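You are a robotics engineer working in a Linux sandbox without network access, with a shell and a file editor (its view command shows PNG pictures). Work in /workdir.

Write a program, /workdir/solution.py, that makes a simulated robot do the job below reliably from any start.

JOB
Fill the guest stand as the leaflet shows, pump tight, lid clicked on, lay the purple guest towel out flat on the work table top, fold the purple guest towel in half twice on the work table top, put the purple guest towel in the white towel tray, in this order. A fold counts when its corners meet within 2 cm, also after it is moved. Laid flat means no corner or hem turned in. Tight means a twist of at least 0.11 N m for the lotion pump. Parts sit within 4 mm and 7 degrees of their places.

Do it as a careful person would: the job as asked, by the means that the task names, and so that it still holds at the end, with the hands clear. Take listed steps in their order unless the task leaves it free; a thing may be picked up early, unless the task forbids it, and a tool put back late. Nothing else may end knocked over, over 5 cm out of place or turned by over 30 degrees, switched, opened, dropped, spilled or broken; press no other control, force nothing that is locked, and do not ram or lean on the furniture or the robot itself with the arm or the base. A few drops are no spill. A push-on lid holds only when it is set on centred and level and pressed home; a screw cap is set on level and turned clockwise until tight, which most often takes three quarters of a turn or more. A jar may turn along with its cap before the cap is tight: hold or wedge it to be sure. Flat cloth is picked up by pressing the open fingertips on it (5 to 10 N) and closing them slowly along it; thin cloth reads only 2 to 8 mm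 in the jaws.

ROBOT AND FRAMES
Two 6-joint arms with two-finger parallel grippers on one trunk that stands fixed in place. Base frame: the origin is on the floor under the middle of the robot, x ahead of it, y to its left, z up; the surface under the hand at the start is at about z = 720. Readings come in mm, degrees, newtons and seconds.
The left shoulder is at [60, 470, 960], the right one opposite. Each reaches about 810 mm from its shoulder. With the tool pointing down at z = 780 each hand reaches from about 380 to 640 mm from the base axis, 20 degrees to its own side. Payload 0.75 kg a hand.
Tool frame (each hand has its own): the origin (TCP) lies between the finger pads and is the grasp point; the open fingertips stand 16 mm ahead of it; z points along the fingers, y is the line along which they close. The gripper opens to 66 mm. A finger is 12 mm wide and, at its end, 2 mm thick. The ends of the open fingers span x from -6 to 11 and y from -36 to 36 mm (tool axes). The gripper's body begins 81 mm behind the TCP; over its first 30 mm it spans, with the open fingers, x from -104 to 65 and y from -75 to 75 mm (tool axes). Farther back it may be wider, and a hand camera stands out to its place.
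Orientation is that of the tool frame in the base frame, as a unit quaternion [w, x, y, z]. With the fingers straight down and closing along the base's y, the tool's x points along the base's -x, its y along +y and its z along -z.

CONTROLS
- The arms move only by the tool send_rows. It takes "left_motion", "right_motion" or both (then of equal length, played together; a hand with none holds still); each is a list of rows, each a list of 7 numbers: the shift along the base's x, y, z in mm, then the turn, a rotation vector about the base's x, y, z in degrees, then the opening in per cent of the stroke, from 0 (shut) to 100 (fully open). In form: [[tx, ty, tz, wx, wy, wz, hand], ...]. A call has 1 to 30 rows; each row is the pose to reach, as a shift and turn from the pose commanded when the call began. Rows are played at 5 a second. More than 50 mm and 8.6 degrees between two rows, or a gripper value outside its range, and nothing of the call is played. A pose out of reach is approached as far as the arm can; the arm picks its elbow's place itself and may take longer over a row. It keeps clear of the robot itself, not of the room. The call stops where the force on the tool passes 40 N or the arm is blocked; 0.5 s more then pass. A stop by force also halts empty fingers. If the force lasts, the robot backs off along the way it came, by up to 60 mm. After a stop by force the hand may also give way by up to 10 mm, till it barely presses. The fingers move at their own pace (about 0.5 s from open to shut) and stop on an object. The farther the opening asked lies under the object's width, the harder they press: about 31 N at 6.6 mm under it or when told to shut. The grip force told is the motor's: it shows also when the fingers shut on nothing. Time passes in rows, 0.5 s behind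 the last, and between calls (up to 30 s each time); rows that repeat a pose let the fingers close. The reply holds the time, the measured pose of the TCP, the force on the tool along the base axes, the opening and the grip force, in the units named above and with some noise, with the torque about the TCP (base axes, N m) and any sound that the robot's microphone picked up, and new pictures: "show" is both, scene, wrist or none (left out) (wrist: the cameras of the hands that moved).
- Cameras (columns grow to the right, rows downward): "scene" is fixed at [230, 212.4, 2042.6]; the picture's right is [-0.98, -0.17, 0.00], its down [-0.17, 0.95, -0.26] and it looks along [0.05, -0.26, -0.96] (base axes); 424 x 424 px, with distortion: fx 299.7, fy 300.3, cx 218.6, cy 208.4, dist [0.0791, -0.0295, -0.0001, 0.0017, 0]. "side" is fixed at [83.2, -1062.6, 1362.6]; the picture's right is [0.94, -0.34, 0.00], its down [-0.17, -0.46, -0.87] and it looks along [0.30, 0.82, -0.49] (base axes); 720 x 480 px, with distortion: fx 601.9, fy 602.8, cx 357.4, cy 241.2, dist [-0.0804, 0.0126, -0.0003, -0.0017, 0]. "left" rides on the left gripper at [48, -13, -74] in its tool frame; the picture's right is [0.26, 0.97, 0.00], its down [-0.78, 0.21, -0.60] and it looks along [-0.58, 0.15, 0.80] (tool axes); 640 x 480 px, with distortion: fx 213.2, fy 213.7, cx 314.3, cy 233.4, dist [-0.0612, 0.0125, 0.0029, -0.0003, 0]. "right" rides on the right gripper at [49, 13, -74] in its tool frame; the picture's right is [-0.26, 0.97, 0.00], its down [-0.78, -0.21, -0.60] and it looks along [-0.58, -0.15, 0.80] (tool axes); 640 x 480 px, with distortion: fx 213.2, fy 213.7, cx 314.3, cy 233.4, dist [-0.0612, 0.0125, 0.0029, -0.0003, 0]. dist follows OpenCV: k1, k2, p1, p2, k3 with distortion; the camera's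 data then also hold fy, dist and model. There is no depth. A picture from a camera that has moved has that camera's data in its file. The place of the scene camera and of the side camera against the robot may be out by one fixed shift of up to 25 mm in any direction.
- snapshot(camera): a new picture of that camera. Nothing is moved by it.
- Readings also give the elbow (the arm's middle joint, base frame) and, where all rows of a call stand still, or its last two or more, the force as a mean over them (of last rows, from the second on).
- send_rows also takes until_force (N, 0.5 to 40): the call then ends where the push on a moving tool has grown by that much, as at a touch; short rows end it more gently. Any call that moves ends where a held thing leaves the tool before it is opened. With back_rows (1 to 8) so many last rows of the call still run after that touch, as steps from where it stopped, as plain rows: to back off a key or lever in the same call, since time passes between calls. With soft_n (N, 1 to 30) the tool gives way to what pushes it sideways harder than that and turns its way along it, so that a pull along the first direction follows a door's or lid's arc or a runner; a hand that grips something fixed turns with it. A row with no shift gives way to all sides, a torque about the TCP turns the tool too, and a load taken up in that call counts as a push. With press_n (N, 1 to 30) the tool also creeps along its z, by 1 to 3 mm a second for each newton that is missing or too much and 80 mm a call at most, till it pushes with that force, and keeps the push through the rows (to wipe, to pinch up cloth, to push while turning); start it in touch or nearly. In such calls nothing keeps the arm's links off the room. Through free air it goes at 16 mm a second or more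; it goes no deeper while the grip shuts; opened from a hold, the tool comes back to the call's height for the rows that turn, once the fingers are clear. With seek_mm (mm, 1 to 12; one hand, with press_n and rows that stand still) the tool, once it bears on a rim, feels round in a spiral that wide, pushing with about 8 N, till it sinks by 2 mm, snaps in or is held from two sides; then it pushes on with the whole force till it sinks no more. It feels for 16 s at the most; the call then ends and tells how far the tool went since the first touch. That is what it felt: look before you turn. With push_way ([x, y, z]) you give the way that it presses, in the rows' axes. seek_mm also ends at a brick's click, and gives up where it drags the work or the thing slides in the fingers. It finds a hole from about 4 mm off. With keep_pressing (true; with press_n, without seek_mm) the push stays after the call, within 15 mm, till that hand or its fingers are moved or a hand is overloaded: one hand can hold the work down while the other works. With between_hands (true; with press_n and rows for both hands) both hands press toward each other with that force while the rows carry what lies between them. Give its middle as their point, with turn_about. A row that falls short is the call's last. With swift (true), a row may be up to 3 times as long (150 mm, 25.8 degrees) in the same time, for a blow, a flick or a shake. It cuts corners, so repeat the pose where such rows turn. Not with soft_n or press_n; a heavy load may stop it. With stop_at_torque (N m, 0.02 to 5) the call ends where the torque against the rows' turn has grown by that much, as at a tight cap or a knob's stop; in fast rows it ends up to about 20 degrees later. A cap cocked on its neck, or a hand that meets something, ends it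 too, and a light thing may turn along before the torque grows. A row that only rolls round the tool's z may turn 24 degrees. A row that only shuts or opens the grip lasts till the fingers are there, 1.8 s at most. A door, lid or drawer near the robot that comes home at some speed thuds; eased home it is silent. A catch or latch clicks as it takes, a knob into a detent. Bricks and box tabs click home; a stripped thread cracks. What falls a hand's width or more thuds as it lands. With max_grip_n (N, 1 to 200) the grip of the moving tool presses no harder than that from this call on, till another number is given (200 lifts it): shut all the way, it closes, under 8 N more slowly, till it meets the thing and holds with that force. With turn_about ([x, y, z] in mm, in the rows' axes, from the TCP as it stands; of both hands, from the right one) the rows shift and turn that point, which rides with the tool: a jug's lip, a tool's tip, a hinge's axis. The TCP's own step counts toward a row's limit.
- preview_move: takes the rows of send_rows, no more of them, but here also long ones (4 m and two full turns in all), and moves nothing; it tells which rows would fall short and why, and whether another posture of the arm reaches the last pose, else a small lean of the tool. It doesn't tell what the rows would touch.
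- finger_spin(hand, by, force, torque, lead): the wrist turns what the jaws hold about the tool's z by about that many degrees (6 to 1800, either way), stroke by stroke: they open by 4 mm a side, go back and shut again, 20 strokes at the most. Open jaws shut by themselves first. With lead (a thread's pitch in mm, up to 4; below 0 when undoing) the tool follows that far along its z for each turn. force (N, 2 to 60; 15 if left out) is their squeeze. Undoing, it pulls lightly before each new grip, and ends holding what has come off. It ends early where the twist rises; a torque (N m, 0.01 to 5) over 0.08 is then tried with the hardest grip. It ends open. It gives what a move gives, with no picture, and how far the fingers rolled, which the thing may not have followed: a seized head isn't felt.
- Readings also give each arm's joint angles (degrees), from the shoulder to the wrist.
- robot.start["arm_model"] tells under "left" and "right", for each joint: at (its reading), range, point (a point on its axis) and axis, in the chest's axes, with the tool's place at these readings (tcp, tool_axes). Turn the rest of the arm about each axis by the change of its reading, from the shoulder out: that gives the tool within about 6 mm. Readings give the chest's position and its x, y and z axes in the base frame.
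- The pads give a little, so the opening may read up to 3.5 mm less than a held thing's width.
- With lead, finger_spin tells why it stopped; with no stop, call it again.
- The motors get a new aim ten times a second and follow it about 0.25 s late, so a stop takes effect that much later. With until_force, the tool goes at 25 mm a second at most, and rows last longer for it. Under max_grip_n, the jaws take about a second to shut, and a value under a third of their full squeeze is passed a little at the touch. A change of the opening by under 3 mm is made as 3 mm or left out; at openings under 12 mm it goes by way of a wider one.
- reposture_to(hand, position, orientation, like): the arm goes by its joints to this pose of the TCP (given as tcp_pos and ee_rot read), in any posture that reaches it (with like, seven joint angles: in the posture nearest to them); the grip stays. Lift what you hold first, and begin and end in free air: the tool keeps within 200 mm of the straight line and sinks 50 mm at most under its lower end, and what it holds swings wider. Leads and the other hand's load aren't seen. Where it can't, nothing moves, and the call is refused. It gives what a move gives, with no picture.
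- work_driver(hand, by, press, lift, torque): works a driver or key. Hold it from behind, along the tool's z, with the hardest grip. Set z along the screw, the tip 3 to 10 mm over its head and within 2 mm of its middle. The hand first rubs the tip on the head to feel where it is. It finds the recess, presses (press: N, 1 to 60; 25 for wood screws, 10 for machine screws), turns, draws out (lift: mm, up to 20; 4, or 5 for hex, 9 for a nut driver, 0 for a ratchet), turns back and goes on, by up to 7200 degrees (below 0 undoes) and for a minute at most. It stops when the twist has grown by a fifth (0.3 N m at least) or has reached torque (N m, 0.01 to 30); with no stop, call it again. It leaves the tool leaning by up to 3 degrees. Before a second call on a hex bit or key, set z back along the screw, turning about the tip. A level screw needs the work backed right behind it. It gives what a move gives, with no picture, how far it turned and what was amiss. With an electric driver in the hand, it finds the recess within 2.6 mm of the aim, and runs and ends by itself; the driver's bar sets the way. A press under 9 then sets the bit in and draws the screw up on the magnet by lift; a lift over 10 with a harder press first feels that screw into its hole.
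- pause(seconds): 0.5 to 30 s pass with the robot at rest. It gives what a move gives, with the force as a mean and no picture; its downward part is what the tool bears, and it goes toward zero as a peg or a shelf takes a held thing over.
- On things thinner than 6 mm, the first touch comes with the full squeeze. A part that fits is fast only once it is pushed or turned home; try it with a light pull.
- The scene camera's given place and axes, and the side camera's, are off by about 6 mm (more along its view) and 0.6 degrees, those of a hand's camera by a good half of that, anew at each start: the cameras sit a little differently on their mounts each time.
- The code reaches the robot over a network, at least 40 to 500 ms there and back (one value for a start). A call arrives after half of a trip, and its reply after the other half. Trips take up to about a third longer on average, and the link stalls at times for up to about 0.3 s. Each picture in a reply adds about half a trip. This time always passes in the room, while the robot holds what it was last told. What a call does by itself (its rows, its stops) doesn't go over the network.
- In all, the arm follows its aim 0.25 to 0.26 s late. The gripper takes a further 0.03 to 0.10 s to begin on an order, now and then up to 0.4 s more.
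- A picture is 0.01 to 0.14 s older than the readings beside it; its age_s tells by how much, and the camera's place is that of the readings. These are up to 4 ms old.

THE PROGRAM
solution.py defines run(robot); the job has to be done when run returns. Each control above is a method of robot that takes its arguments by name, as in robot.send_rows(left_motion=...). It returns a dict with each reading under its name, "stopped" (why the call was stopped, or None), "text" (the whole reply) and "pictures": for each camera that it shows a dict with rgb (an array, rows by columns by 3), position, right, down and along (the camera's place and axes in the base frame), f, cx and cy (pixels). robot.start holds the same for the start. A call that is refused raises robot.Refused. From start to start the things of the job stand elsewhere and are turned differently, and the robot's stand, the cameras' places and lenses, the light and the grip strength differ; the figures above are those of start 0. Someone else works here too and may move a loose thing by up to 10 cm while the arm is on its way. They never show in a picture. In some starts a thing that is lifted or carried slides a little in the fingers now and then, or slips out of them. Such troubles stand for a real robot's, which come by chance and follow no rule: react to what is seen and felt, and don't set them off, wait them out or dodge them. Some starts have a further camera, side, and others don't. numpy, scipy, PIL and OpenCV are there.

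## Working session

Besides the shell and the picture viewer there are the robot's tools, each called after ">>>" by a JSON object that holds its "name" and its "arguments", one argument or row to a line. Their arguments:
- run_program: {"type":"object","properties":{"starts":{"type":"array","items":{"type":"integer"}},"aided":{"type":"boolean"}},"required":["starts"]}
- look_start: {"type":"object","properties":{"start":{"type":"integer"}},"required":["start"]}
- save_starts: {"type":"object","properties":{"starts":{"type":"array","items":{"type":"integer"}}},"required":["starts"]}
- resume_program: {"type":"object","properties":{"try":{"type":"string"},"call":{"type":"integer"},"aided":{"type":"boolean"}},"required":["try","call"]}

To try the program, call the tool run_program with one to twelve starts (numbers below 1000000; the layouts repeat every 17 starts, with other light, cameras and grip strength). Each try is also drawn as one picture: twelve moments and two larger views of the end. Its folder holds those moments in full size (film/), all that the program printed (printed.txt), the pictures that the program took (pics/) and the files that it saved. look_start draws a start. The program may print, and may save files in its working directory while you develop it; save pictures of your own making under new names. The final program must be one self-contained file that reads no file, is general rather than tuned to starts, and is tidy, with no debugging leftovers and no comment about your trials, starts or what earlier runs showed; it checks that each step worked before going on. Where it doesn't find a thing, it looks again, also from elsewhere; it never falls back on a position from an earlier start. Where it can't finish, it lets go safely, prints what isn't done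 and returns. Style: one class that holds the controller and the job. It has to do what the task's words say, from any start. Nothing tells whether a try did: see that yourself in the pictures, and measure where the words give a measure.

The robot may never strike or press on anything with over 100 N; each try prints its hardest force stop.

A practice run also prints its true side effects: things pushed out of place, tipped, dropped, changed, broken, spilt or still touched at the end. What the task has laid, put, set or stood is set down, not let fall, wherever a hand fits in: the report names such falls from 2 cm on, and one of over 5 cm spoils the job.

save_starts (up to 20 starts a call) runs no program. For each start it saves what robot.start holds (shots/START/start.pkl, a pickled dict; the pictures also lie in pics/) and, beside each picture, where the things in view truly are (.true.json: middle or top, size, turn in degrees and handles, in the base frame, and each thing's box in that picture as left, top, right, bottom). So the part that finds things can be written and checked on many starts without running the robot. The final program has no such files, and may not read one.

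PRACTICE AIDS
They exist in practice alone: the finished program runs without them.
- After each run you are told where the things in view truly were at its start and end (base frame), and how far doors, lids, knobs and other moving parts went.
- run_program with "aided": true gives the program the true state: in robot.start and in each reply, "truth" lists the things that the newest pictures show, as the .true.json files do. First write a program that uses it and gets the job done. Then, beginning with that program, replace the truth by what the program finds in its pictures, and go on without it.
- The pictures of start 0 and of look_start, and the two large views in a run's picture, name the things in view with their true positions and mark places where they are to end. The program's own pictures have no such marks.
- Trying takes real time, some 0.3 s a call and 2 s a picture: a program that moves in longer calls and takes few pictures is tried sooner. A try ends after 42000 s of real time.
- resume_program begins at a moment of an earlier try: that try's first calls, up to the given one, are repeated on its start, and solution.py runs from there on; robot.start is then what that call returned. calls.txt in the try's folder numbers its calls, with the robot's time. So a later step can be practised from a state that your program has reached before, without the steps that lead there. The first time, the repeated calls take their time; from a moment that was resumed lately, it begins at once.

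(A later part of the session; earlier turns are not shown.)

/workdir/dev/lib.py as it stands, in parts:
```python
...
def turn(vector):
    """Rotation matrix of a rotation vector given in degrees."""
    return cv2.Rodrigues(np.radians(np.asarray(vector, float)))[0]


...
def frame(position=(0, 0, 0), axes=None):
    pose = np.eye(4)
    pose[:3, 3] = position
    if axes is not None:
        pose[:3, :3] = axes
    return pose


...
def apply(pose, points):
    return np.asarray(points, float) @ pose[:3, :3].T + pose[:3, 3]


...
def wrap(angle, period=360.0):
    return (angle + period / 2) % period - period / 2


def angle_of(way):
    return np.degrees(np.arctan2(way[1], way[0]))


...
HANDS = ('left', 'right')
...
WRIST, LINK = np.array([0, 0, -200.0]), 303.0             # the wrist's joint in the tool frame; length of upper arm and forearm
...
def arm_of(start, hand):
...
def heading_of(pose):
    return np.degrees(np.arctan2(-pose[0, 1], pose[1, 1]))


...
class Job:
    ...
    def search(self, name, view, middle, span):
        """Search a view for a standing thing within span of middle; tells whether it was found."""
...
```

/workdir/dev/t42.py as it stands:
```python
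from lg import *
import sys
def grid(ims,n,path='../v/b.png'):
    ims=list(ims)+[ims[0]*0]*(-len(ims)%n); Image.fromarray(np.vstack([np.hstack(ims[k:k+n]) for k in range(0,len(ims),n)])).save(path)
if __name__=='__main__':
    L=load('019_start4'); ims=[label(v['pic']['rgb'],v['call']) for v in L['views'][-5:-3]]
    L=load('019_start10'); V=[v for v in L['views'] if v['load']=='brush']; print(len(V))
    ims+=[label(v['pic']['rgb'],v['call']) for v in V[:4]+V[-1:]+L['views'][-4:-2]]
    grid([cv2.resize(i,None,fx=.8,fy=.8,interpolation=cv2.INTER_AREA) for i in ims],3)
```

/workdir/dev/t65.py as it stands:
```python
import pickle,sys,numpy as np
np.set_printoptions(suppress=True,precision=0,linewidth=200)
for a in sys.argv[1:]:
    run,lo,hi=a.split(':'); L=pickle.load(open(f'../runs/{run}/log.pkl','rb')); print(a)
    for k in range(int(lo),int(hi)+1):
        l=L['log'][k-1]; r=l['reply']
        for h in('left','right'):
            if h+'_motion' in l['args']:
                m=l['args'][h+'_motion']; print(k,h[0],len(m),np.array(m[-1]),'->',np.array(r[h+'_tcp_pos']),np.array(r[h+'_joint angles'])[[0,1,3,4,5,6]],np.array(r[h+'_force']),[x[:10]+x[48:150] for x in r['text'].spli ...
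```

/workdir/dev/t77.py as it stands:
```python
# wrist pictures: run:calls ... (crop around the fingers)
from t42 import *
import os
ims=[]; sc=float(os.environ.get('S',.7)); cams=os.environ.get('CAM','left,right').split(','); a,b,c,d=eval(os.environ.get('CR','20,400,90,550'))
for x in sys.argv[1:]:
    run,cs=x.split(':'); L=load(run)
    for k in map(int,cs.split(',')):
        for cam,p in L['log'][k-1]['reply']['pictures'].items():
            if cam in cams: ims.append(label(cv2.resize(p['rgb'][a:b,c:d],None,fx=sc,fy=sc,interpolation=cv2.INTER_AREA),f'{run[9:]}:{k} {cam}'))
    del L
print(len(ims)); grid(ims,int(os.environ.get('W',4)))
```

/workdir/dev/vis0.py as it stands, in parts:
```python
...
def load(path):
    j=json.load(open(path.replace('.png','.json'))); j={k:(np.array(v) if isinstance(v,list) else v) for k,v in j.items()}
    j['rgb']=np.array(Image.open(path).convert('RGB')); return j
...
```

```bash
cd /workdir/dev && python t65.py 054_start44:311:321 054_start41:361:366 054_start41:381:384 | cut -c1-150; sed -n '/== lay the towel/,$p' ../runs/054_start40/log.txt | grep -E "^(outline|seen|  sides|  length|taut)" | cut -c1-150
```

```text
054_start44:311:321
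311 l 19 [ 236. -313. -166.   -3.  -37.   -5.  100.] -> [569.  56. 814.] [ 46.  57.  53. -34.  48.  60.] [-2.  2.  0.] 
312 l 8 [  7.   1. -64.   0.  -0.  -1.  61.] -> [577.  60. 750.] [ 46.  64.  52. -38.  42.  64.] [ 7. -8. -4.] 
313 l 12 [ -8.   4. -34.   0.   0.  -0.  61.] -> [578.  57. 742.] [ 46.  64.  54. -42.  38.  69.] [-2.  3. 12.] 
314 l 10 [0. 0. 0. 0. 0. 0. 0.] -> [575.  52. 742.] [ 46.  64.  54. -42.  38.  68.] [ 1. -2. 10.] 
315 l 6 [  6. -11.  46.  -2.  -2.  -1.   0.] -> [575.  52. 762.] [ 46.  62.  55. -41.  38.  67.] [ 5. -6. -4.] 
316 r 19 [  12.  318. -141.    0.   -7.  -59.  100.] -> [331.  39. 909.] [64. 54. 33. -5. 94. 75.] [ 6. 13.  2.] ['right hande arm can: row 15 (row 15
317 r 5 [ -1.  -3.  27.  -0.   0.   0. 100.] -> [331.  39. 909.] [64. 54. 33. -5. 94. 75.] [ 6. 12.  2.] ['right hande arm can: row 1 (row 1: the arm 
318 r 4 [  0.   0.   0.   0.   0.   0. 100.] -> [331.  39. 909.] [64. 54. 33. -5. 94. 75.] [ 6. 13.  1.] 
319 r 19 [   4. -396.   76.    2.    7.    8.  100.] -> [331.  39. 909.] [64. 54. 33. -5. 94. 75.] [ 6. 13.  2.] ['right hande arm can: row 1 (row 1: 
320 r 5 [ -1.  -3.  27.  -0.   0.   0. 100.] -> [331.  39. 909.] [64. 54. 33. -5. 94. 75.] [ 6. 13.  2.] ['right hande arm can: row 1 (row 1: the arm 
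321 r 4 [  0.   0.   0.   0.   0.   0. 100.] -> [331.  39. 909.] [64. 54. 33. -5. 94. 75.] [ 7. 13.  2.] 
054_start41:361:366
361 l 10 [0. 0. 0. 0. 0. 0. 0.] -> [564.  38. 745.] [ 46.  63.  55. -34.  35.  50.] [ 2. -4. 10.] 
362 l 6 [  3. -15.  45.  -2.  -2.  -1.   0.] -> [563.  37. 763.] [ 46.  61.  56. -33.  36.  49.] [ 1. -2. -2.] 
363 r 17 [  -7.  335. -145.    1.   -0.  -42.  100.] -> [318.  36. 863.] [63. 49. 50. -0. 79. 52.] [ -5. -11.  -1.] ['right hande arm can: row 13 (row
364 r 5 [ -0.  -1.  30.   0.   0.   0. 100.] -> [318.  36. 887.] [63. 49. 46. -0. 84. 52.] [6. 9. 1.] 
365 r 4 [  0.   0.   0.   0.   0.   0. 100.] -> [317.  36. 887.] [63. 49. 46. -0. 84. 52.] [ 4. 10.  0.] 
366 r 18 [  15. -386.   99.    1.    2.  -13.  100.] -> [ 335. -346.  998.] [ 23. -10. 113.   2.  76.  24.] [4. 1. 1.] 
054_start41:381:384
381 l 6 [ 0.  5.  5.  0.  0. -0.  0.] -> [525.  85. 770.] [  46.   59.   52.  -23.   61. -107.] [ 4. -4. -2.] 
382 r 17 [  -6.  338. -142.    3.   -2.  -11.  100.] -> [338. -16. 884.] [58. 39. 65.  1. 74. 17.] [-6. -9.  0.] ['right hande arm can: row 11 (row 11
383 r 5 [ -1.  -1.  30.   0.   0.   0. 100.] -> [338. -16. 908.] [58. 38. 62.  1. 78. 17.] [2. 3. 1.] 
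384 r 4 [  0.   0.   0.   0.   0.   0. 100.] -> [338. -16. 908.] [58. 38. 62.  1. 78. 17.] [ 3.  3. -1.] 
outline 0.23 [([394, -192], 84, 3), ([513, -179], 74, 7), ([530, -150], 73, 3), ([613, -46], 38, 3), ([528, -24], 66, 12), ([460, -1], 105, 6), ([428,
seen 277 (277) [[394, 19, 724], [469, -93, 723], [394, -180, 723], [606, -42, 723]] 0.3 778.0 gap 65.9 65.7
outline 0.24 [([394, -191], 84, 4), ([510, -177], 79, 6), ([529, -148], 73, 5), ([617, -47], 51, 10), ([529, -23], 101, 19), ([460, 0], 103, 5), ([437
seen 283 (283) [[394, 19, 724], [469, -93, 723], [394, -180, 723], [606, -42, 723]] 0.3 778.0 gap 65.9 65.7
outline 0.33 [([394, -192], 84, 3), ([514, -174], 77, 6), ([533, -148], 77, 3), ([617, -59], 91, 6), ([461, 65], 77, 3), ([454, 76], 83, 7), ([409, 74
seen 300 (300) [[410, 85, 723], [468, -91, 723], [395, -182, 723], [602, -44, 723]] 0.37 776.0 gap 64.8 65.7
outline 0.34 [([445, -158], 130, 2), ([489, 14], 90, 6), ([406, 41], 92, 6), ([268, -283], 91, 6)]
seen 315 (315) [[263, -270, 743], [433, -70, 724], [465, 6, 723], [314, -93, 744]] 0.37 768.0 gap 64.8 65.5
taut [-50, 50] 380 333 (333) [[426, -247, 1059], [444, 55, 947], [422, 135, 950], [439, -121, 849]] 0.16 1076.0 gap 4.9 9.3
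  length 404.5823415501251
outline 0.66 [([287, -254], 70, 11), ([532, -153], 98, 4), ([378, 161], 90, 4), ([279, 109], 100, 3)]
seen 343 (343) [[284, -241, 723], [420, 67, 723], [384, 173, 723], [536, -146, 723]] 0.69 742.0 gap 64.0 63.8
taut [-50, 50] 373 360 (360) [[422, -255, 1071], [451, 63, 941], [445, 153, 985], [455, -126, 835]] 0.16 1073.0 gap 4.2 3.6
  length 398.64459191060905
outline 0.63 [([279, -249], 84, 7), ([528, -149], 99, 4), ([351, 148], 91, 4), ([292, 105], 127, 20), ([270, -229], 106, 11)]
seen 371 (371) [[278, -240, 726], [424, 59, 723], [355, 160, 723], [533, -141, 723]] 0.66 755.0 gap 65.9 64.0
taut [-50, 50] 342 389 (389) [[423, -243, 811], [454, 103, 816], [424, 110, 1055], [425, -231, 1056]] 0.13 1070.0 gap 4.0 3.2
  length 366.57595044037515
outline 0.95 [([285, -248], 99, 4), ([552, -248], 88, 3), ([533, 109], 90, 2), ([277, 94], 89, 4)]
seen 399 (399) [[555, -240, 723], [538, 117, 730], [275, 106, 738], [292, -232, 738]] 0.97 738.0 gap 65.9 65.9
taut [-50, 50] 351 415 (415) [[424, -237, 1056], [435, 101, 1080], [414, 120, 820], [421, -229, 824]] 0.09 1080.0 gap 3.0 4.2
  length 375.16865316676467
outline 0.95 [([281, -242], 104, 4), ([534, -242], 97, 4), ([531, 115], 92, 4), ([265, 101], 87, 3)]
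seen 426 (426) [[264, -230, 730], [268, 113, 728], [539, 125, 723], [538, -231, 723]] 0.97 731.0 gap 65.9 64.0
taut [-50, 50] 341 443 (443) [[406, -236, 815], [426, 114, 813], [426, 112, 1057], [426, -230, 1057]] 0.11 1072.0 gap 4.0 3.8
  length 365.85240618451604
outline 0.95 [([272, -242], 66, 8), ([539, -248], 94, 3), ([537, 106], 97, 2), ([269, 93], 92, 3)]
seen 453 (453) [[543, -244, 723], [545, 114, 723], [272, 109, 730], [279, -233, 739]] 0.98 739.0 gap 65.7 65.9
taut [-50, 50] 337 468 (468) [[427, -265, 835], [439, 85, 792], [425, 113, 1065], [419, -223, 1043]] 0.1 1071.0 gap 3.4 3.4
  length 361.65339010462094
outline 0.93 [([280, -234], 95, 9), ([518, -266], 94, 3), ([555, 87], 93, 4), ([287, 100], 93, 2)]
seen 478 (478) [[521, -260, 723], [562, 95, 723], [290, 114, 728], [280, -226, 723]] 0.95 742.0 gap 65.9 64.0
taut [-50, 50] 349 494 (494) [[426, -236, 1058], [430, 110, 1056], [432, 119, 816], [430, -236, 817]] 0.12 1072.0 gap 2.7 3.8
  length 373.85966194826835
outline 0.97 [([270, -241], 108, 12), ([535, -232], 95, 4), ([516, 123], 93, 3), ([244, 101], 88, 3)]
seen 505 (505) [[266, -230, 731], [251, 114, 729], [524, 135, 726], [540, -222, 723]] 1.0 732.0 gap 65.9 65.5
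  sides [355.9 272.5 343.5 265.3]
taut [-50, 50] 335 521 (521) [[417, -237, 816], [428, 115, 824], [425, 106, 1071], [422, -231, 1054]] 0.14 1074.0 gap 3.8 4.0
  length 359.6683971102032
outline 0.95 [([262, -248], 85, 5), ([526, -267], 92, 4), ([546, 93], 91, 7), ([283, 91], 91, 4)]
seen 531 (531) [[529, -261, 723], [553, 95, 723], [284, 106, 723], [260, -233, 732]] 0.98 732.0 gap 63.8 65.9
taut [-50, 50] 347 547 (547) [[424, -232, 1056], [424, 114, 1066], [376, 118, 826], [418, -231, 817]] 0.16 1076.0 gap 3.2 4.0
  length 371.07553628584617
outline 0.95 [([279, -243], 81, 8), ([534, -248], 100, 3), ([538, 109], 82, 3), ([337, 104], 90, 2), ([320, 109], 95, 3), ([273, 103], 92, 2)]
seen 557 (557) [[265, -231, 729], [278, 114, 734], [543, 118, 726], [537, -238, 723]] 0.99 734.0 gap 65.9 65.9
taut [-50, 50] 350 577 (577) [[416, -236, 816], [407, 113, 820], [423, 115, 1072], [426, -234, 1059]] 0.1 1074.0 gap 3.4 3.8
  length 374.58021382884937
outline 0.95 [([270, -242], 89, 3), ([540, -250], 97, 2), ([540, 104], 94, 3), ([280, 98], 91, 4)]
seen 587 (587) [[542, -242, 723], [547, 115, 723], [282, 113, 734], [275, -227, 738]] 0.98 739.0 gap 63.8 65.9
taut [-50, 50] 344 604 (604) [[423, -234, 1054], [422, 118, 1058], [411, 120, 814], [415, -234, 821]] 0.11 1069.0 gap 3.6 3.8
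  length 368.2398219776451
outline 0.94 [([277, -239], 114, 3), ([533, -246], 94, 6), ([532, 111], 91, 2), ([280, 86], 105, 10)]
seen 615 (615) [[262, -229, 730], [278, 97, 734], [539, 122, 725], [536, -236, 723]] 0.96 750.0 gap 65.9 63.8
taut [-50, 50] 345 633 (633) [[410, -226, 816], [435, 126, 828], [422, 113, 1080], [423, -233, 1058]] 0.09 1080.0 gap 3.4 4.2
  length 369.6140882978746
outline 0.95 [([269, -242], 86, 2), ([539, -253], 92, 3), ([549, 107], 91, 7), ([284, 96], 86, 5)]
seen 643 (643) [[542, -248, 723], [556, 110, 723], [285, 110, 727], [274, -228, 737]] 0.98 737.0 gap 65.9 65.9
taut [-50, 50] 341 659 (659) [[403, -233, 813], [446, 120, 819], [419, 117, 1084], [428, -226, 1083]] 0.11 1084.0 gap 3.4 2.9
  length 365.2827237481476
outline 0.96 [([279, -246], 102, 4), ([545, -252], 92, 3), ([541, 102], 92, 6), ([271, 100], 75, 5)]
seen 669 (669) [[547, -244, 723], [547, 114, 723], [275, 112, 723], [274, -236, 730]] 0.99 730.0 gap 65.9 65.9
  sides [354.2 269.6 346.3 265.7]
```

View /workdir/runs/054_start44/film.png

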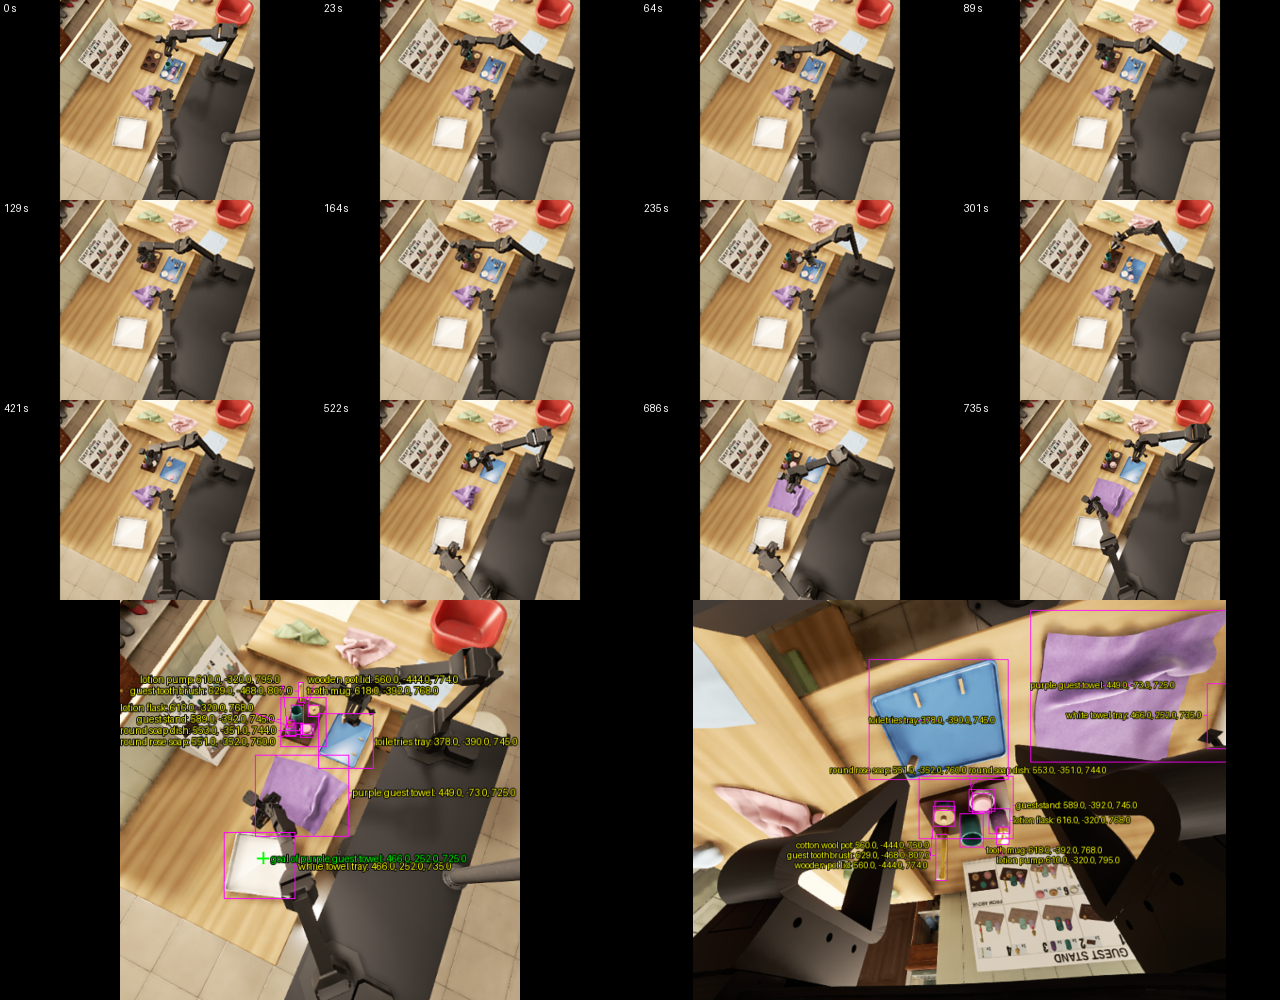

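```bash
cd /workdir/dev && cat > t85.py <<'E'
# distances between the arms' axes
import pickle,sys,glob,numpy as np
from lib import *
np.set_printoptions(suppress=True,precision=0,linewidth=220)
for d in sorted(glob.glob('../runs/%s_*'%sys.argv[1])):
    L=pickle.load(open(d+'/log.pkl','rb')); arm={h:arm_of(L['start'],h) for h in HANDS}; out=[]
    for k,e in enumerate(L['log']):
        r=e['reply']
        if 'left_tcp_pos' not in r or k<150: continue
        S={};P={}
        for h in HANDS:
            w,x,y,z=r[h+'_ee_rot']; P[h]=T=frame(r[h+'_tcp_pos'],Rotation.from_quat([x,y,z,w]).as_matrix()); W=apply(T,WRIST)
            S[h]=[np.linspace(W,r[h+'_elbow'],30),np.linspace(T[:3,3],W,30)]
        D=np.array([[cdist(a,b).min() for b in S['right']] for a in S['left']]); met='other arm' in r['text']
        out.append((D.min(),k+1,D.ravel(),met,P))
    show=[o for o in out if o[3]][:3]+sorted(out,key=lambda o:o[0])[:1]
    for m,k,D,met,P in show: print(d[-7:],k,'ff fh hf hh',D,'MET' if met else '',[(P[h][:3,3].round().astype(int).tolist(),round(heading_of(P[h])),round(np.degrees(np.arccos(-P[h][2,2])))) for h in HANDS])
E
python t85.py 054
```

```text
start34 330 ff fh hf hh [179. 180. 168. 168.]  [([367, 40, 779], -16, 2), ([558, -62, 737], 10, 27)]
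start35 325 ff fh hf hh [171. 184. 168. 174.]  [([274, 18, 756], -20, 4), ([529, 7, 743], 22, 35)]
start36 307 ff fh hf hh [181. 191. 178. 182.]  [([367, 0, 772], -21, 6), ([552, -101, 737], 10, 16)]
start37 388 ff fh hf hh [145. 144. 180. 178.]  [([523, 97, 756], 172, 11), ([282, 84, 811], -53, 15)]
start38 277 ff fh hf hh [118. 118. 118. 118.]  [([247, 33, 758], -14, 25), ([547, -25, 814], 3, 37)]
start39 228 ff fh hf hh [267. 249. 267. 235.]  [([513, -45, 757], -46, 40), ([313, -173, 812], 68, 2)]
start40 292 ff fh hf hh [238. 237. 238. 236.]  [([417, 57, 779], -6, 2), ([495, -164, 809], 113, 3)]
start41 363 ff fh hf hh [153. 116. 196. 134.] MET [([562, 37, 762], -18, 36), ([318, 36, 863], 11, 2)]
start41 382 ff fh hf hh [182. 139. 193. 140.] MET [([525, 84, 770], -163, 22), ([338, -16, 884], 41, 2)]
start41 364 ff fh hf hh [166. 115. 213. 133.]  [([562, 37, 762], -18, 36), ([318, 36, 887], 11, 1)]
start42 494 ff fh hf hh [141. 139. 180. 175.]  [([577, -7, 899], -2, 40), ([316, 44, 890], 17, 2)]
start43 325 ff fh hf hh [291. 291. 285. 247.]  [([405, 56, 1077], -48, 13), ([412, -190, 1073], 50, 2)]
start44 316 ff fh hf hh [175. 105. 235. 120.] MET [([574, 52, 762], -6, 39), ([331, 39, 909], -12, 5)]
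start44 317 ff fh hf hh [175. 105. 234. 120.] MET [([574, 52, 762], -6, 39), ([331, 39, 909], -12, 5)]
start44 319 ff fh hf hh [175. 105. 234. 120.] MET [([574, 52, 762], -6, 39), ([331, 39, 909], -12, 5)]
start44 328 ff fh hf hh [174. 104. 234. 120.] MET [([573, 51, 762], -6, 39), ([331, 39, 909], -12, 5)]
start45 231 ff fh hf hh [145. 150. 142. 143.] MET [([317, 41, 774], -43, 2), ([496, -37, 742], -11, 18)]
start45 231 ff fh hf hh [145. 150. 142. 143.] MET [([317, 41, 774], -43, 2), ([496, -37, 742], -11, 18)]
```

```bash
cd /workdir/dev && cat > t86.py <<'E'
# corner pattern (relative to bottom corner A) after fold 1, fold 2, tray
import pickle,sys,re,glob,numpy as np
from lib import *
np.set_printoptions(suppress=True,precision=0,linewidth=220)
def rot(v,a): return v[...,:2]@turn([0,0,a])[:2,:2]
f=lambda v:' '.join('%3d,%3d'%tuple(np.round(p)) for p in np.reshape(v,(-1,2))); R=[]
for d in sorted(sum((glob.glob('../runs/%s_*'%n) for n in sys.argv[1:]),[])):
    txt=open(d+'/log.txt').read(); m=list(re.finditer(r'FOLDED SPREAD (\S+) (\d+) \S+ (\[\[.*?\]\])',txt))
    if not m: continue
    m=m[-1]; F=np.array(eval(m.group(3)),float); c=np.array(eval(re.findall(r'seen \d+ \S+ (\[\[.*?\]\])',txt[:m.start()])[-1]),float)
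    if not c.any(): continue
    b=np.array(eval(re.findall(r'\ntop .*? \d+ \(\d+\) (\[\[.*?\]\])',txt[:m.start()])[-1]),float)
    o=np.argsort(c[:,1]); o=sorted(o[:2],key=lambda k:b[k,2])+sorted(o[2:],key=lambda k:-b[k,2]); a=angle_of(c[o[3]]-c[o[0]])-90
    one=rot(np.array([c[o[1]]-c[o[0]],c[o[2]]-c[o[3]]]),a); two=rot(F[o[1:]]-F[o[0]],a)
    t=re.search(r'TRAY SPREAD (\S+) (\d+) \S+ (\[\[.*?\]\])',txt[m.end():]); deep=re.findall(r'NOTE deep \[(.*)\]',txt)[-1]
    if t:
        L=pickle.load(open(d+'/log.pkl','rb')); w=[x for e in L['log'] for x in e['reply'].get('truth') or [] if x['name']=='white towel tray'][-1]
        T=np.array(eval(t.group(3)),float); three=rot(T[o[1:]]-T[o[0]],wrap(w['yaw'],90)); R.append(np.r_[one,two,three,three-two])
    print(d[-2:],'deep %3.0f %3.0f'%tuple(map(float,deep.split())),'| R,L',f(one),'| BCD',f(two),m.group(1),*(['| tray',f(three),t.group(1),'| d',f(three-two),'yaw',wrap(w['yaw'],90)] if t else []),*re.findall('NOTE (?:short|bite) (.*)',txt)[-2:])
print('mean',f(np.mean(R,0))); print('sd  ',f(np.std(R,0)))
E
python t86.py 054; cat t82.py | head -20
```

```text
34 deep  16  15 | R,L   3, -1   3,-13 | BCD   0, -2   0,-10  -1, -4 10.0 | tray   1,  1   1,-10   0, -5 11.0 | d   1,  3   1,  0   0, -1 yaw 5.0 2 34
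35 deep   8  -3 | R,L  -5, -8 -15,-19 | BCD  -5, -7 -13,  1  -3, -5 13.0 | tray  -3, -8 -12, -1  -4, -6 12.0 | d   2, -1   1, -2  -1, -1 yaw 1.0 5 44
36 deep   6   7 | R,L  -2,  3  13,-18 | BCD  -4,  2   3, -5 -13,  6 19.0 | tray   1,  0  -6,-15   3,  8 25.0 | d   5, -2  -9,-10  16,  2 yaw 33.0 3 44
37 deep  14  16 | R,L  -1,  6   5,-19 | BCD  -3,  5   9, -4   1,  5 14.0 | tray  -1,  7  10, -4  -9, 19 29.0 | d   2,  2   1,  0 -10, 14 yaw -9.0 7 34
38 deep  16  13 | R,L  -2, -7   0, -9 | BCD  -3, -6   3,-19   2, -8 19.0 | tray  -2, -5   5,-20   4,-11 20.0 | d   0,  1   2, -1   2, -4 yaw 5.0 1 34
39 deep  13  13 | R,L   8,  2   1,-21 | BCD   4,  0   9,  0  10, -2 10.0 | tray   3, -1   8,  2   2,  1 9.0 | d  -1, -1  -1,  2  -8,  3 yaw -33.0 6 34
41 deep  -6  14 | R,L   3, -2   2,-11 | BCD  -5, -3   5, -5  -2,  2 10.0 | tray  -1, -5  10,-11   3, -1 15.0 | d   4, -2   6, -5   5, -3 yaw -24.0 9 34
42 deep  15  16 | R,L   6,-13  -4,-15 | BCD   3,-11   1,-18   4,-13 18.0 | tray  -1, -4  -5, -8  -6,  7 15.0 | d  -4,  7  -6, 10 -10, 20 yaw 17.0 9 34
43 deep  15  -0 | R,L   1, -8   0,-15 | BCD  -1, -8  -8, -3  -3,  0 8.0 | tray   0, -4  -5,  0  -2,  6 11.0 | d   1,  4   3,  3   1,  7 yaw 12.0 10 44
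45 deep  10  -5 | R,L  10, -5  -2,-18 | BCD   9, -7   1,-15   3,-13 15.0 | tray   8, -6   2,-15   2,-10 15.0 | d  -1,  1   1,  0  -2,  3 yaw -3.0 1 34
mean   2, -3   1,-16   0, -4   1, -8   0, -3   0, -2   1, -8  -1,  1   1,  1   0,  0  -1,  4
sd     4,  6   7,  4   4,  5   6,  7   6,  6   3,  4   7,  7   4,  9   2,  3   4,  5   7,  7
# tray trace, in the hand's frame: u toward the crease, v away from the robot
from lib import *
import pickle,sys,re,glob
np.set_printoptions(suppress=True,precision=0,linewidth=220)
for d in sorted(glob.glob('../runs/%s_*'%sys.argv[1])):
    txt=open(d+'/log.txt').read(); m=re.findall(r'FOLDED SPREAD \S+ (\d+)',txt); e=re.search(r'TRAY SPREAD \S+ (\d+)',txt)
    if not e: continue
    L=pickle.load(open(d+'/log.pkl','rb')); print(d[-7:]); first=None
    for k in range(int(m[-1]),int(e.group(1))):
        r=L['log'][k-1]['reply']; t=[t for t in r.get('truth') or [] if t['name'].startswith('purple')]
        if not t or 'left_tcp_pos' not in r or not r['pictures']: continue
        c=np.array(t[0]['own_corners']); w,x,y,z=r['left_ee_rot']; h=heading_of(Rotation.from_quat([x,y,z,w]).as_matrix())
        if first is None: first=o=np.argsort(c[:,2])
        print(' ',k,'tcp',np.array(r['left_tcp_pos']),'h %.0f'%h,'gap',r['left_opening'],'F',np.array(r['left_force']),(c[o[0]]-r['left_tcp_pos'])@turn([0,0,h]),*((c[o[1:]]-c[o[0]])@turn([0,0,h])))
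```

```bash
cd /workdir/dev && python t82.py 054 | grep -A6 -E "start(36|37|42|43|45)" | grep -v "^--" | cut -c1-150
```

```text
start36
  430 tcp [352.  20. 740.] h -9 gap 53.6 F [0. 1. 8.] [ -66. -157.  -17.] [-4.  1.  8.] [ 4. -4. 14.] [-14.   4.  18.]
  432 tcp [351.  16. 762.] h -8 gap 8.8 F [-3.  2. -1.] [ -67. -141.  -39.] [-4.  1.  8.] [ 5. -5. 14.] [-12.   4.  20.]
  435 tcp [487. 288. 760.] h -56 gap 8.6 F [ 3. -1. -0.] [ -75. -132.  -32.] [-1.  2. 11.] [14. -6. 15.] [-8.  2. 17.]
  436 tcp [484. 286. 761.] h -57 gap 8.6 F [2. 0. 0.] [ -73. -133.  -33.] [-0.  1. 10.] [15. -6. 15.] [-8.  1. 17.]
  439 tcp [487. 283. 866.] h -57 gap 45.5 F [ 2. -1. -1.] [ -77. -150. -138.] [-0.  1. 10.] [15. -6. 14.] [-8.  3. 17.]
start37
  490 tcp [366.  24. 737.] h 1 gap 43.7 F [-3.  4.  9.] [ -57. -171.  -11.] [-3.  5.  6.] [ 9. -3. 10.] [ 0.  5. 23.]
  492 tcp [365.  21. 760.] h 1 gap 8.2 F [ 2. -4. -2.] [ -59. -159.  -35.] [-4.  6.  6.] [ 8. -2. 11.] [-3. 11. 24.]
  495 tcp [462. 413. 759.] h -12 gap 8.2 F [-2.  0.  2.] [ -70. -145.  -30.] [-1.  7.  6.] [10. -3. 11.] [-9. 13. 23.]
  498 tcp [465. 411. 863.] h -13 gap 46.3 F [-1.  0. -2.] [ -73. -164. -134.] [-2.  7.  6.] [10. -3. 11.] [-10.  18.  23.]
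start38
  399 tcp [357.  31. 745.] h 7 gap 42.9 F [-0.  1. 10.] [ -89. -148.  -22.] [-4. -6.  5.] [ -0. -19.  11.] [ 1. -8. 23.]
start42
  556 tcp [342.   1. 746.] h 2 gap 43.2 F [ 1. -2.  7.] [ -69. -134.  -23.] [  2. -11.   5.] [ -1. -18.   9.] [  3. -12.  22.]
  558 tcp [343.  -1. 772.] h 2 gap 8.4 F [-1.  2. -2.] [ -71. -121.  -49.] [  1. -11.   5.] [ -2. -17.  10.] [ 1. -3. 21.]
  561 tcp [415. 348. 760.] h 18 gap 8.0 F [1. 0. 1.] [ -78. -128.  -32.] [ 0. -3.  5.] [-4. -8. 11.] [-6.  6. 20.]
  564 tcp [423. 351. 860.] h 19 gap 45.8 F [ 1. -0. -2.] [ -90. -141. -132.] [-1. -4.  5.] [-5. -8. 11.] [-6.  7. 20.]
start43
  425 tcp [334.  18. 744.] h -6 gap 55.0 F [-0.  1.  8.] [ -74. -150.  -21.] [-1. -8.  8.] [-8. -3. 11.] [-3.  1. 28.]
  427 tcp [332.  12. 767.] h -5 gap 9.1 F [ 3. -4. -1.] [ -75. -130.  -44.] [-0. -8.  8.] [-7. -3. 11.] [-1.  3. 28.]
  430 tcp [431. 364. 762.] h 17 gap 8.4 F [-1.  1.  3.] [ -89. -116.  -34.] [ 0. -5.  8.] [-4. -1. 12.] [-1.  3. 27.]
  433 tcp [434. 364. 863.] h 18 gap 45.6 F [-2.  0. -1.] [ -95. -129. -135.] [-0. -4.  8.] [-5.  1. 12.] [-1.  7. 28.]
start45
  330 tcp [363.  23. 738.] h -17 gap 42.9 F [ 2.  0. 10.] [ -55. -166.  -15.] [10. -5.  5.] [  3. -15.  10.] [  5. -12.  18.]
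  332 tcp [362.  18. 762.] h -17 gap 9.5 F [ 1. -1. -1.] [ -55. -153.  -39.] [11. -5.  5.] [  4. -16.  10.] [  6. -10.  19.]
  335 tcp [418. 372. 761.] h -9 gap 9.4 F [ 2. -0.  1.] [ -58. -144.  -33.] [ 9. -5.  5.] [  3. -15.  11.] [  4. -11.  18.]
  336 tcp [413. 368. 761.] h -9 gap 9.4 F [-2.  2.  2.] [ -51. -147.  -33.] [ 9. -5.  5.] [  3. -15.  11.] [  4. -10.  18.]
  339 tcp [418. 367. 859.] h -9 gap 45.5 F [ 5. -1. -2.] [ -55. -164. -131.] [ 9. -5.  5.] [  3. -15.  11.] [  3. -10.  18.]
```

```bash
cd /workdir/dev && S=0.72 W=4 CAM=left CR=0,380,60,540 python t77.py 054_start36:425,426,427,430,432,435,439 054_start37:485,486,487,490,492,495,498 054_start42:551,552,553,556,558,561,564
```

```text
18
```

View /workdir/v/b.png

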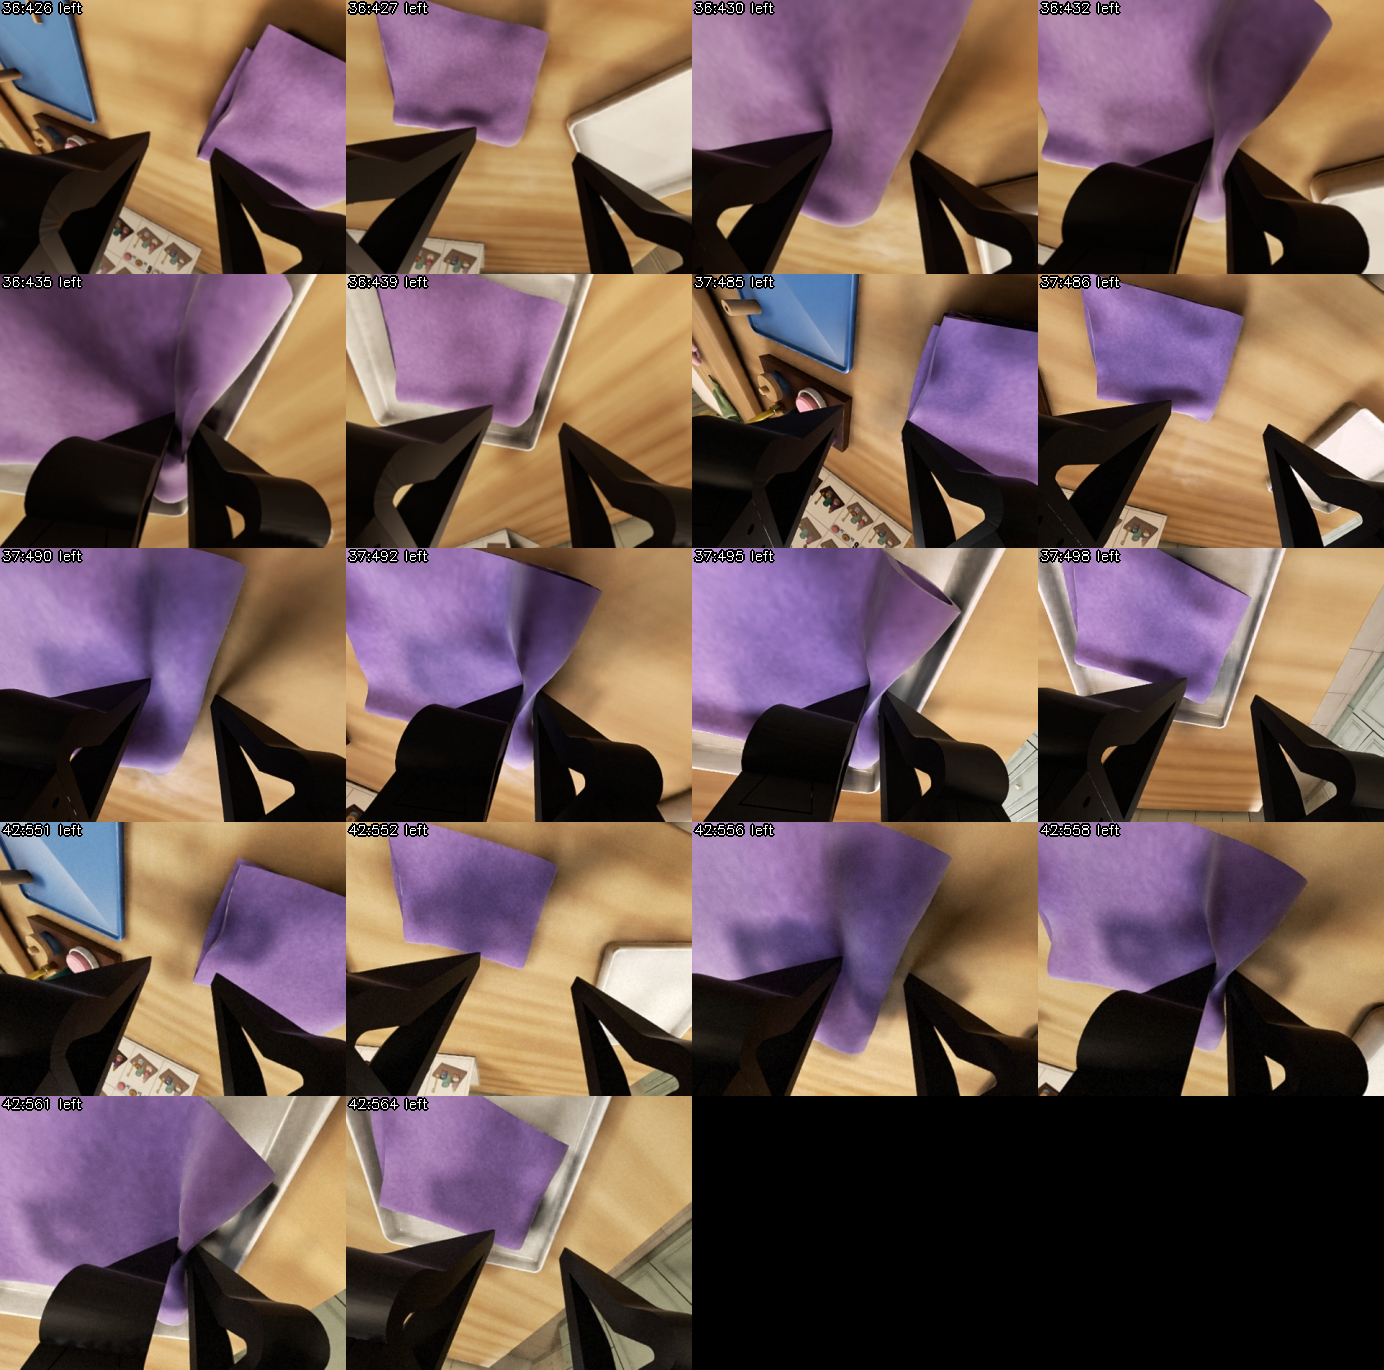

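```bash
cd /workdir/dev; ls; wc -l core.py arms.py shapes.py things.py cloth.py job_base.py job_stand.py job_towel.py job_main.py; cat build.py; cat e22.py
```

```text
arms.py
both.sh
build.py
cloth.py
core.py
dry.py
dry.sh
dry2.py
dv.py
e1.py
e10.py
e11.py
e12.py
e13.py
e14.py
e15.py
e2.py
e20.py
e21.py
e22.py
e3.py
e4.py
e5.py
e6.py
e7.py
e8.py
e9.py
ed.py
hooks.py
job_base.py
job_main.py
job_stand.py
job_towel.py
job_towel_old.txt
lg.py
lib.py
mock.py
mount.pkl
p1.py
p2.py
p3.py
p4.py
replay.py
shapes.py
sm.py
sp.py
ss.py
stops.py
t1.py
t10.py
t11.py
t12.py
t13.py
t14.py
t15.py
t16.py
t17.py
t18.py
t19.py
t2.py
t20.py
t21.py
t22.py
t23.py
t24.py
t25.py
t26.py
t27.py
t28.py
t29.py
t3.py
t30.py
t31.py
t32.py
t33.py
t34.py
t35.py
t36.py
t37.py
t38.py
t39.py
t4.py
t40.py
t41.py
t42.py
t43.py
t44.py
t45.py
t46.py
t47.py
t48.py
t49.py
t5.py
t50.py
t51.py
t52.py
t53.py
t54.py
t55.py
t56.py
t57.py
t58.py
t59.py
t6.py
t60.py
t61.py
t62.py
t63.py
t64.py
t65.py
t66.py
t67.py
t68.py
t69.py
t7.py
t70.py
t71.py
t72.py
t73.py
t74.py
t75.py
t76.py
t77.py
t78.py
t8.py
t80.py
t81.py
t82.py
t83.py
t84.py
t85.py
t86.py
t9.py
things.py
vis0.py
   216 core.py
   108 arms.py
    84 shapes.py
   229 things.py
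   123 cloth.py
   286 job_base.py
   698 job_stand.py
   488 job_towel.py
    67 job_main.py
  2299 total
import sys,os,pickle,base64
parts=['core.py','arms.py','shapes.py','things.py','cloth.py','job_base.py','job_stand.py','job_towel.py','job_main.py']
os.chdir('/workdir/dev')
src=''.join(open(p).read() for p in parts if os.path.exists(p))
open('lib.py','w').write(src)
if len(sys.argv)>1:
    saved='SAVED = None\n'
    if len(sys.argv)>2:
        run,n=sys.argv[2].split(':'); saved='SAVED = %r\n'%base64.b64encode(pickle.load(open(f'../runs/{run}/marks.pkl','rb'))[int(n)])
    tail='' if sys.argv[1]=='final' else open('hooks.py').read()+saved+open(sys.argv[1]).read()
    open('../solution.py','w').write(src+tail)
class Cap(Exception): pass
def body(J, L):
    call, cap = J.call, [1300]
    def capped(*a, **k):
        if J.reply['time'] > cap[0]: raise Cap()
        return call(*a, **k)
    J.call = capped; find = J.find_towel_tray; began = []
    def towel(): cap[0] = J.reply['time'] + 1100; began.append(1); return find()
    J.find_towel_tray = towel
    global mark
    old = mark
    def mark(J, L):
        kept = {k: J.__dict__.pop(k) for k in ('call', 'find_towel_tray')}; n = old(J, L); J.__dict__.update(kept); return n
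    try: J.work()
    except Cap: say('NOTE capped'); print('CAPPED')
    except Exception as e: print('CRASH', repr(e)); say(traceback.format_exc())
    if not began:
        cap[0] = 1e9; J.load = None; J.grip({'right': STROKE}); J.move('right', lifted(J.pose('right'), 80))
        J.attempt(towel); J.attempt(J.fold_towel); J.stow_towel()
def run(robot): dev(robot, body)
```

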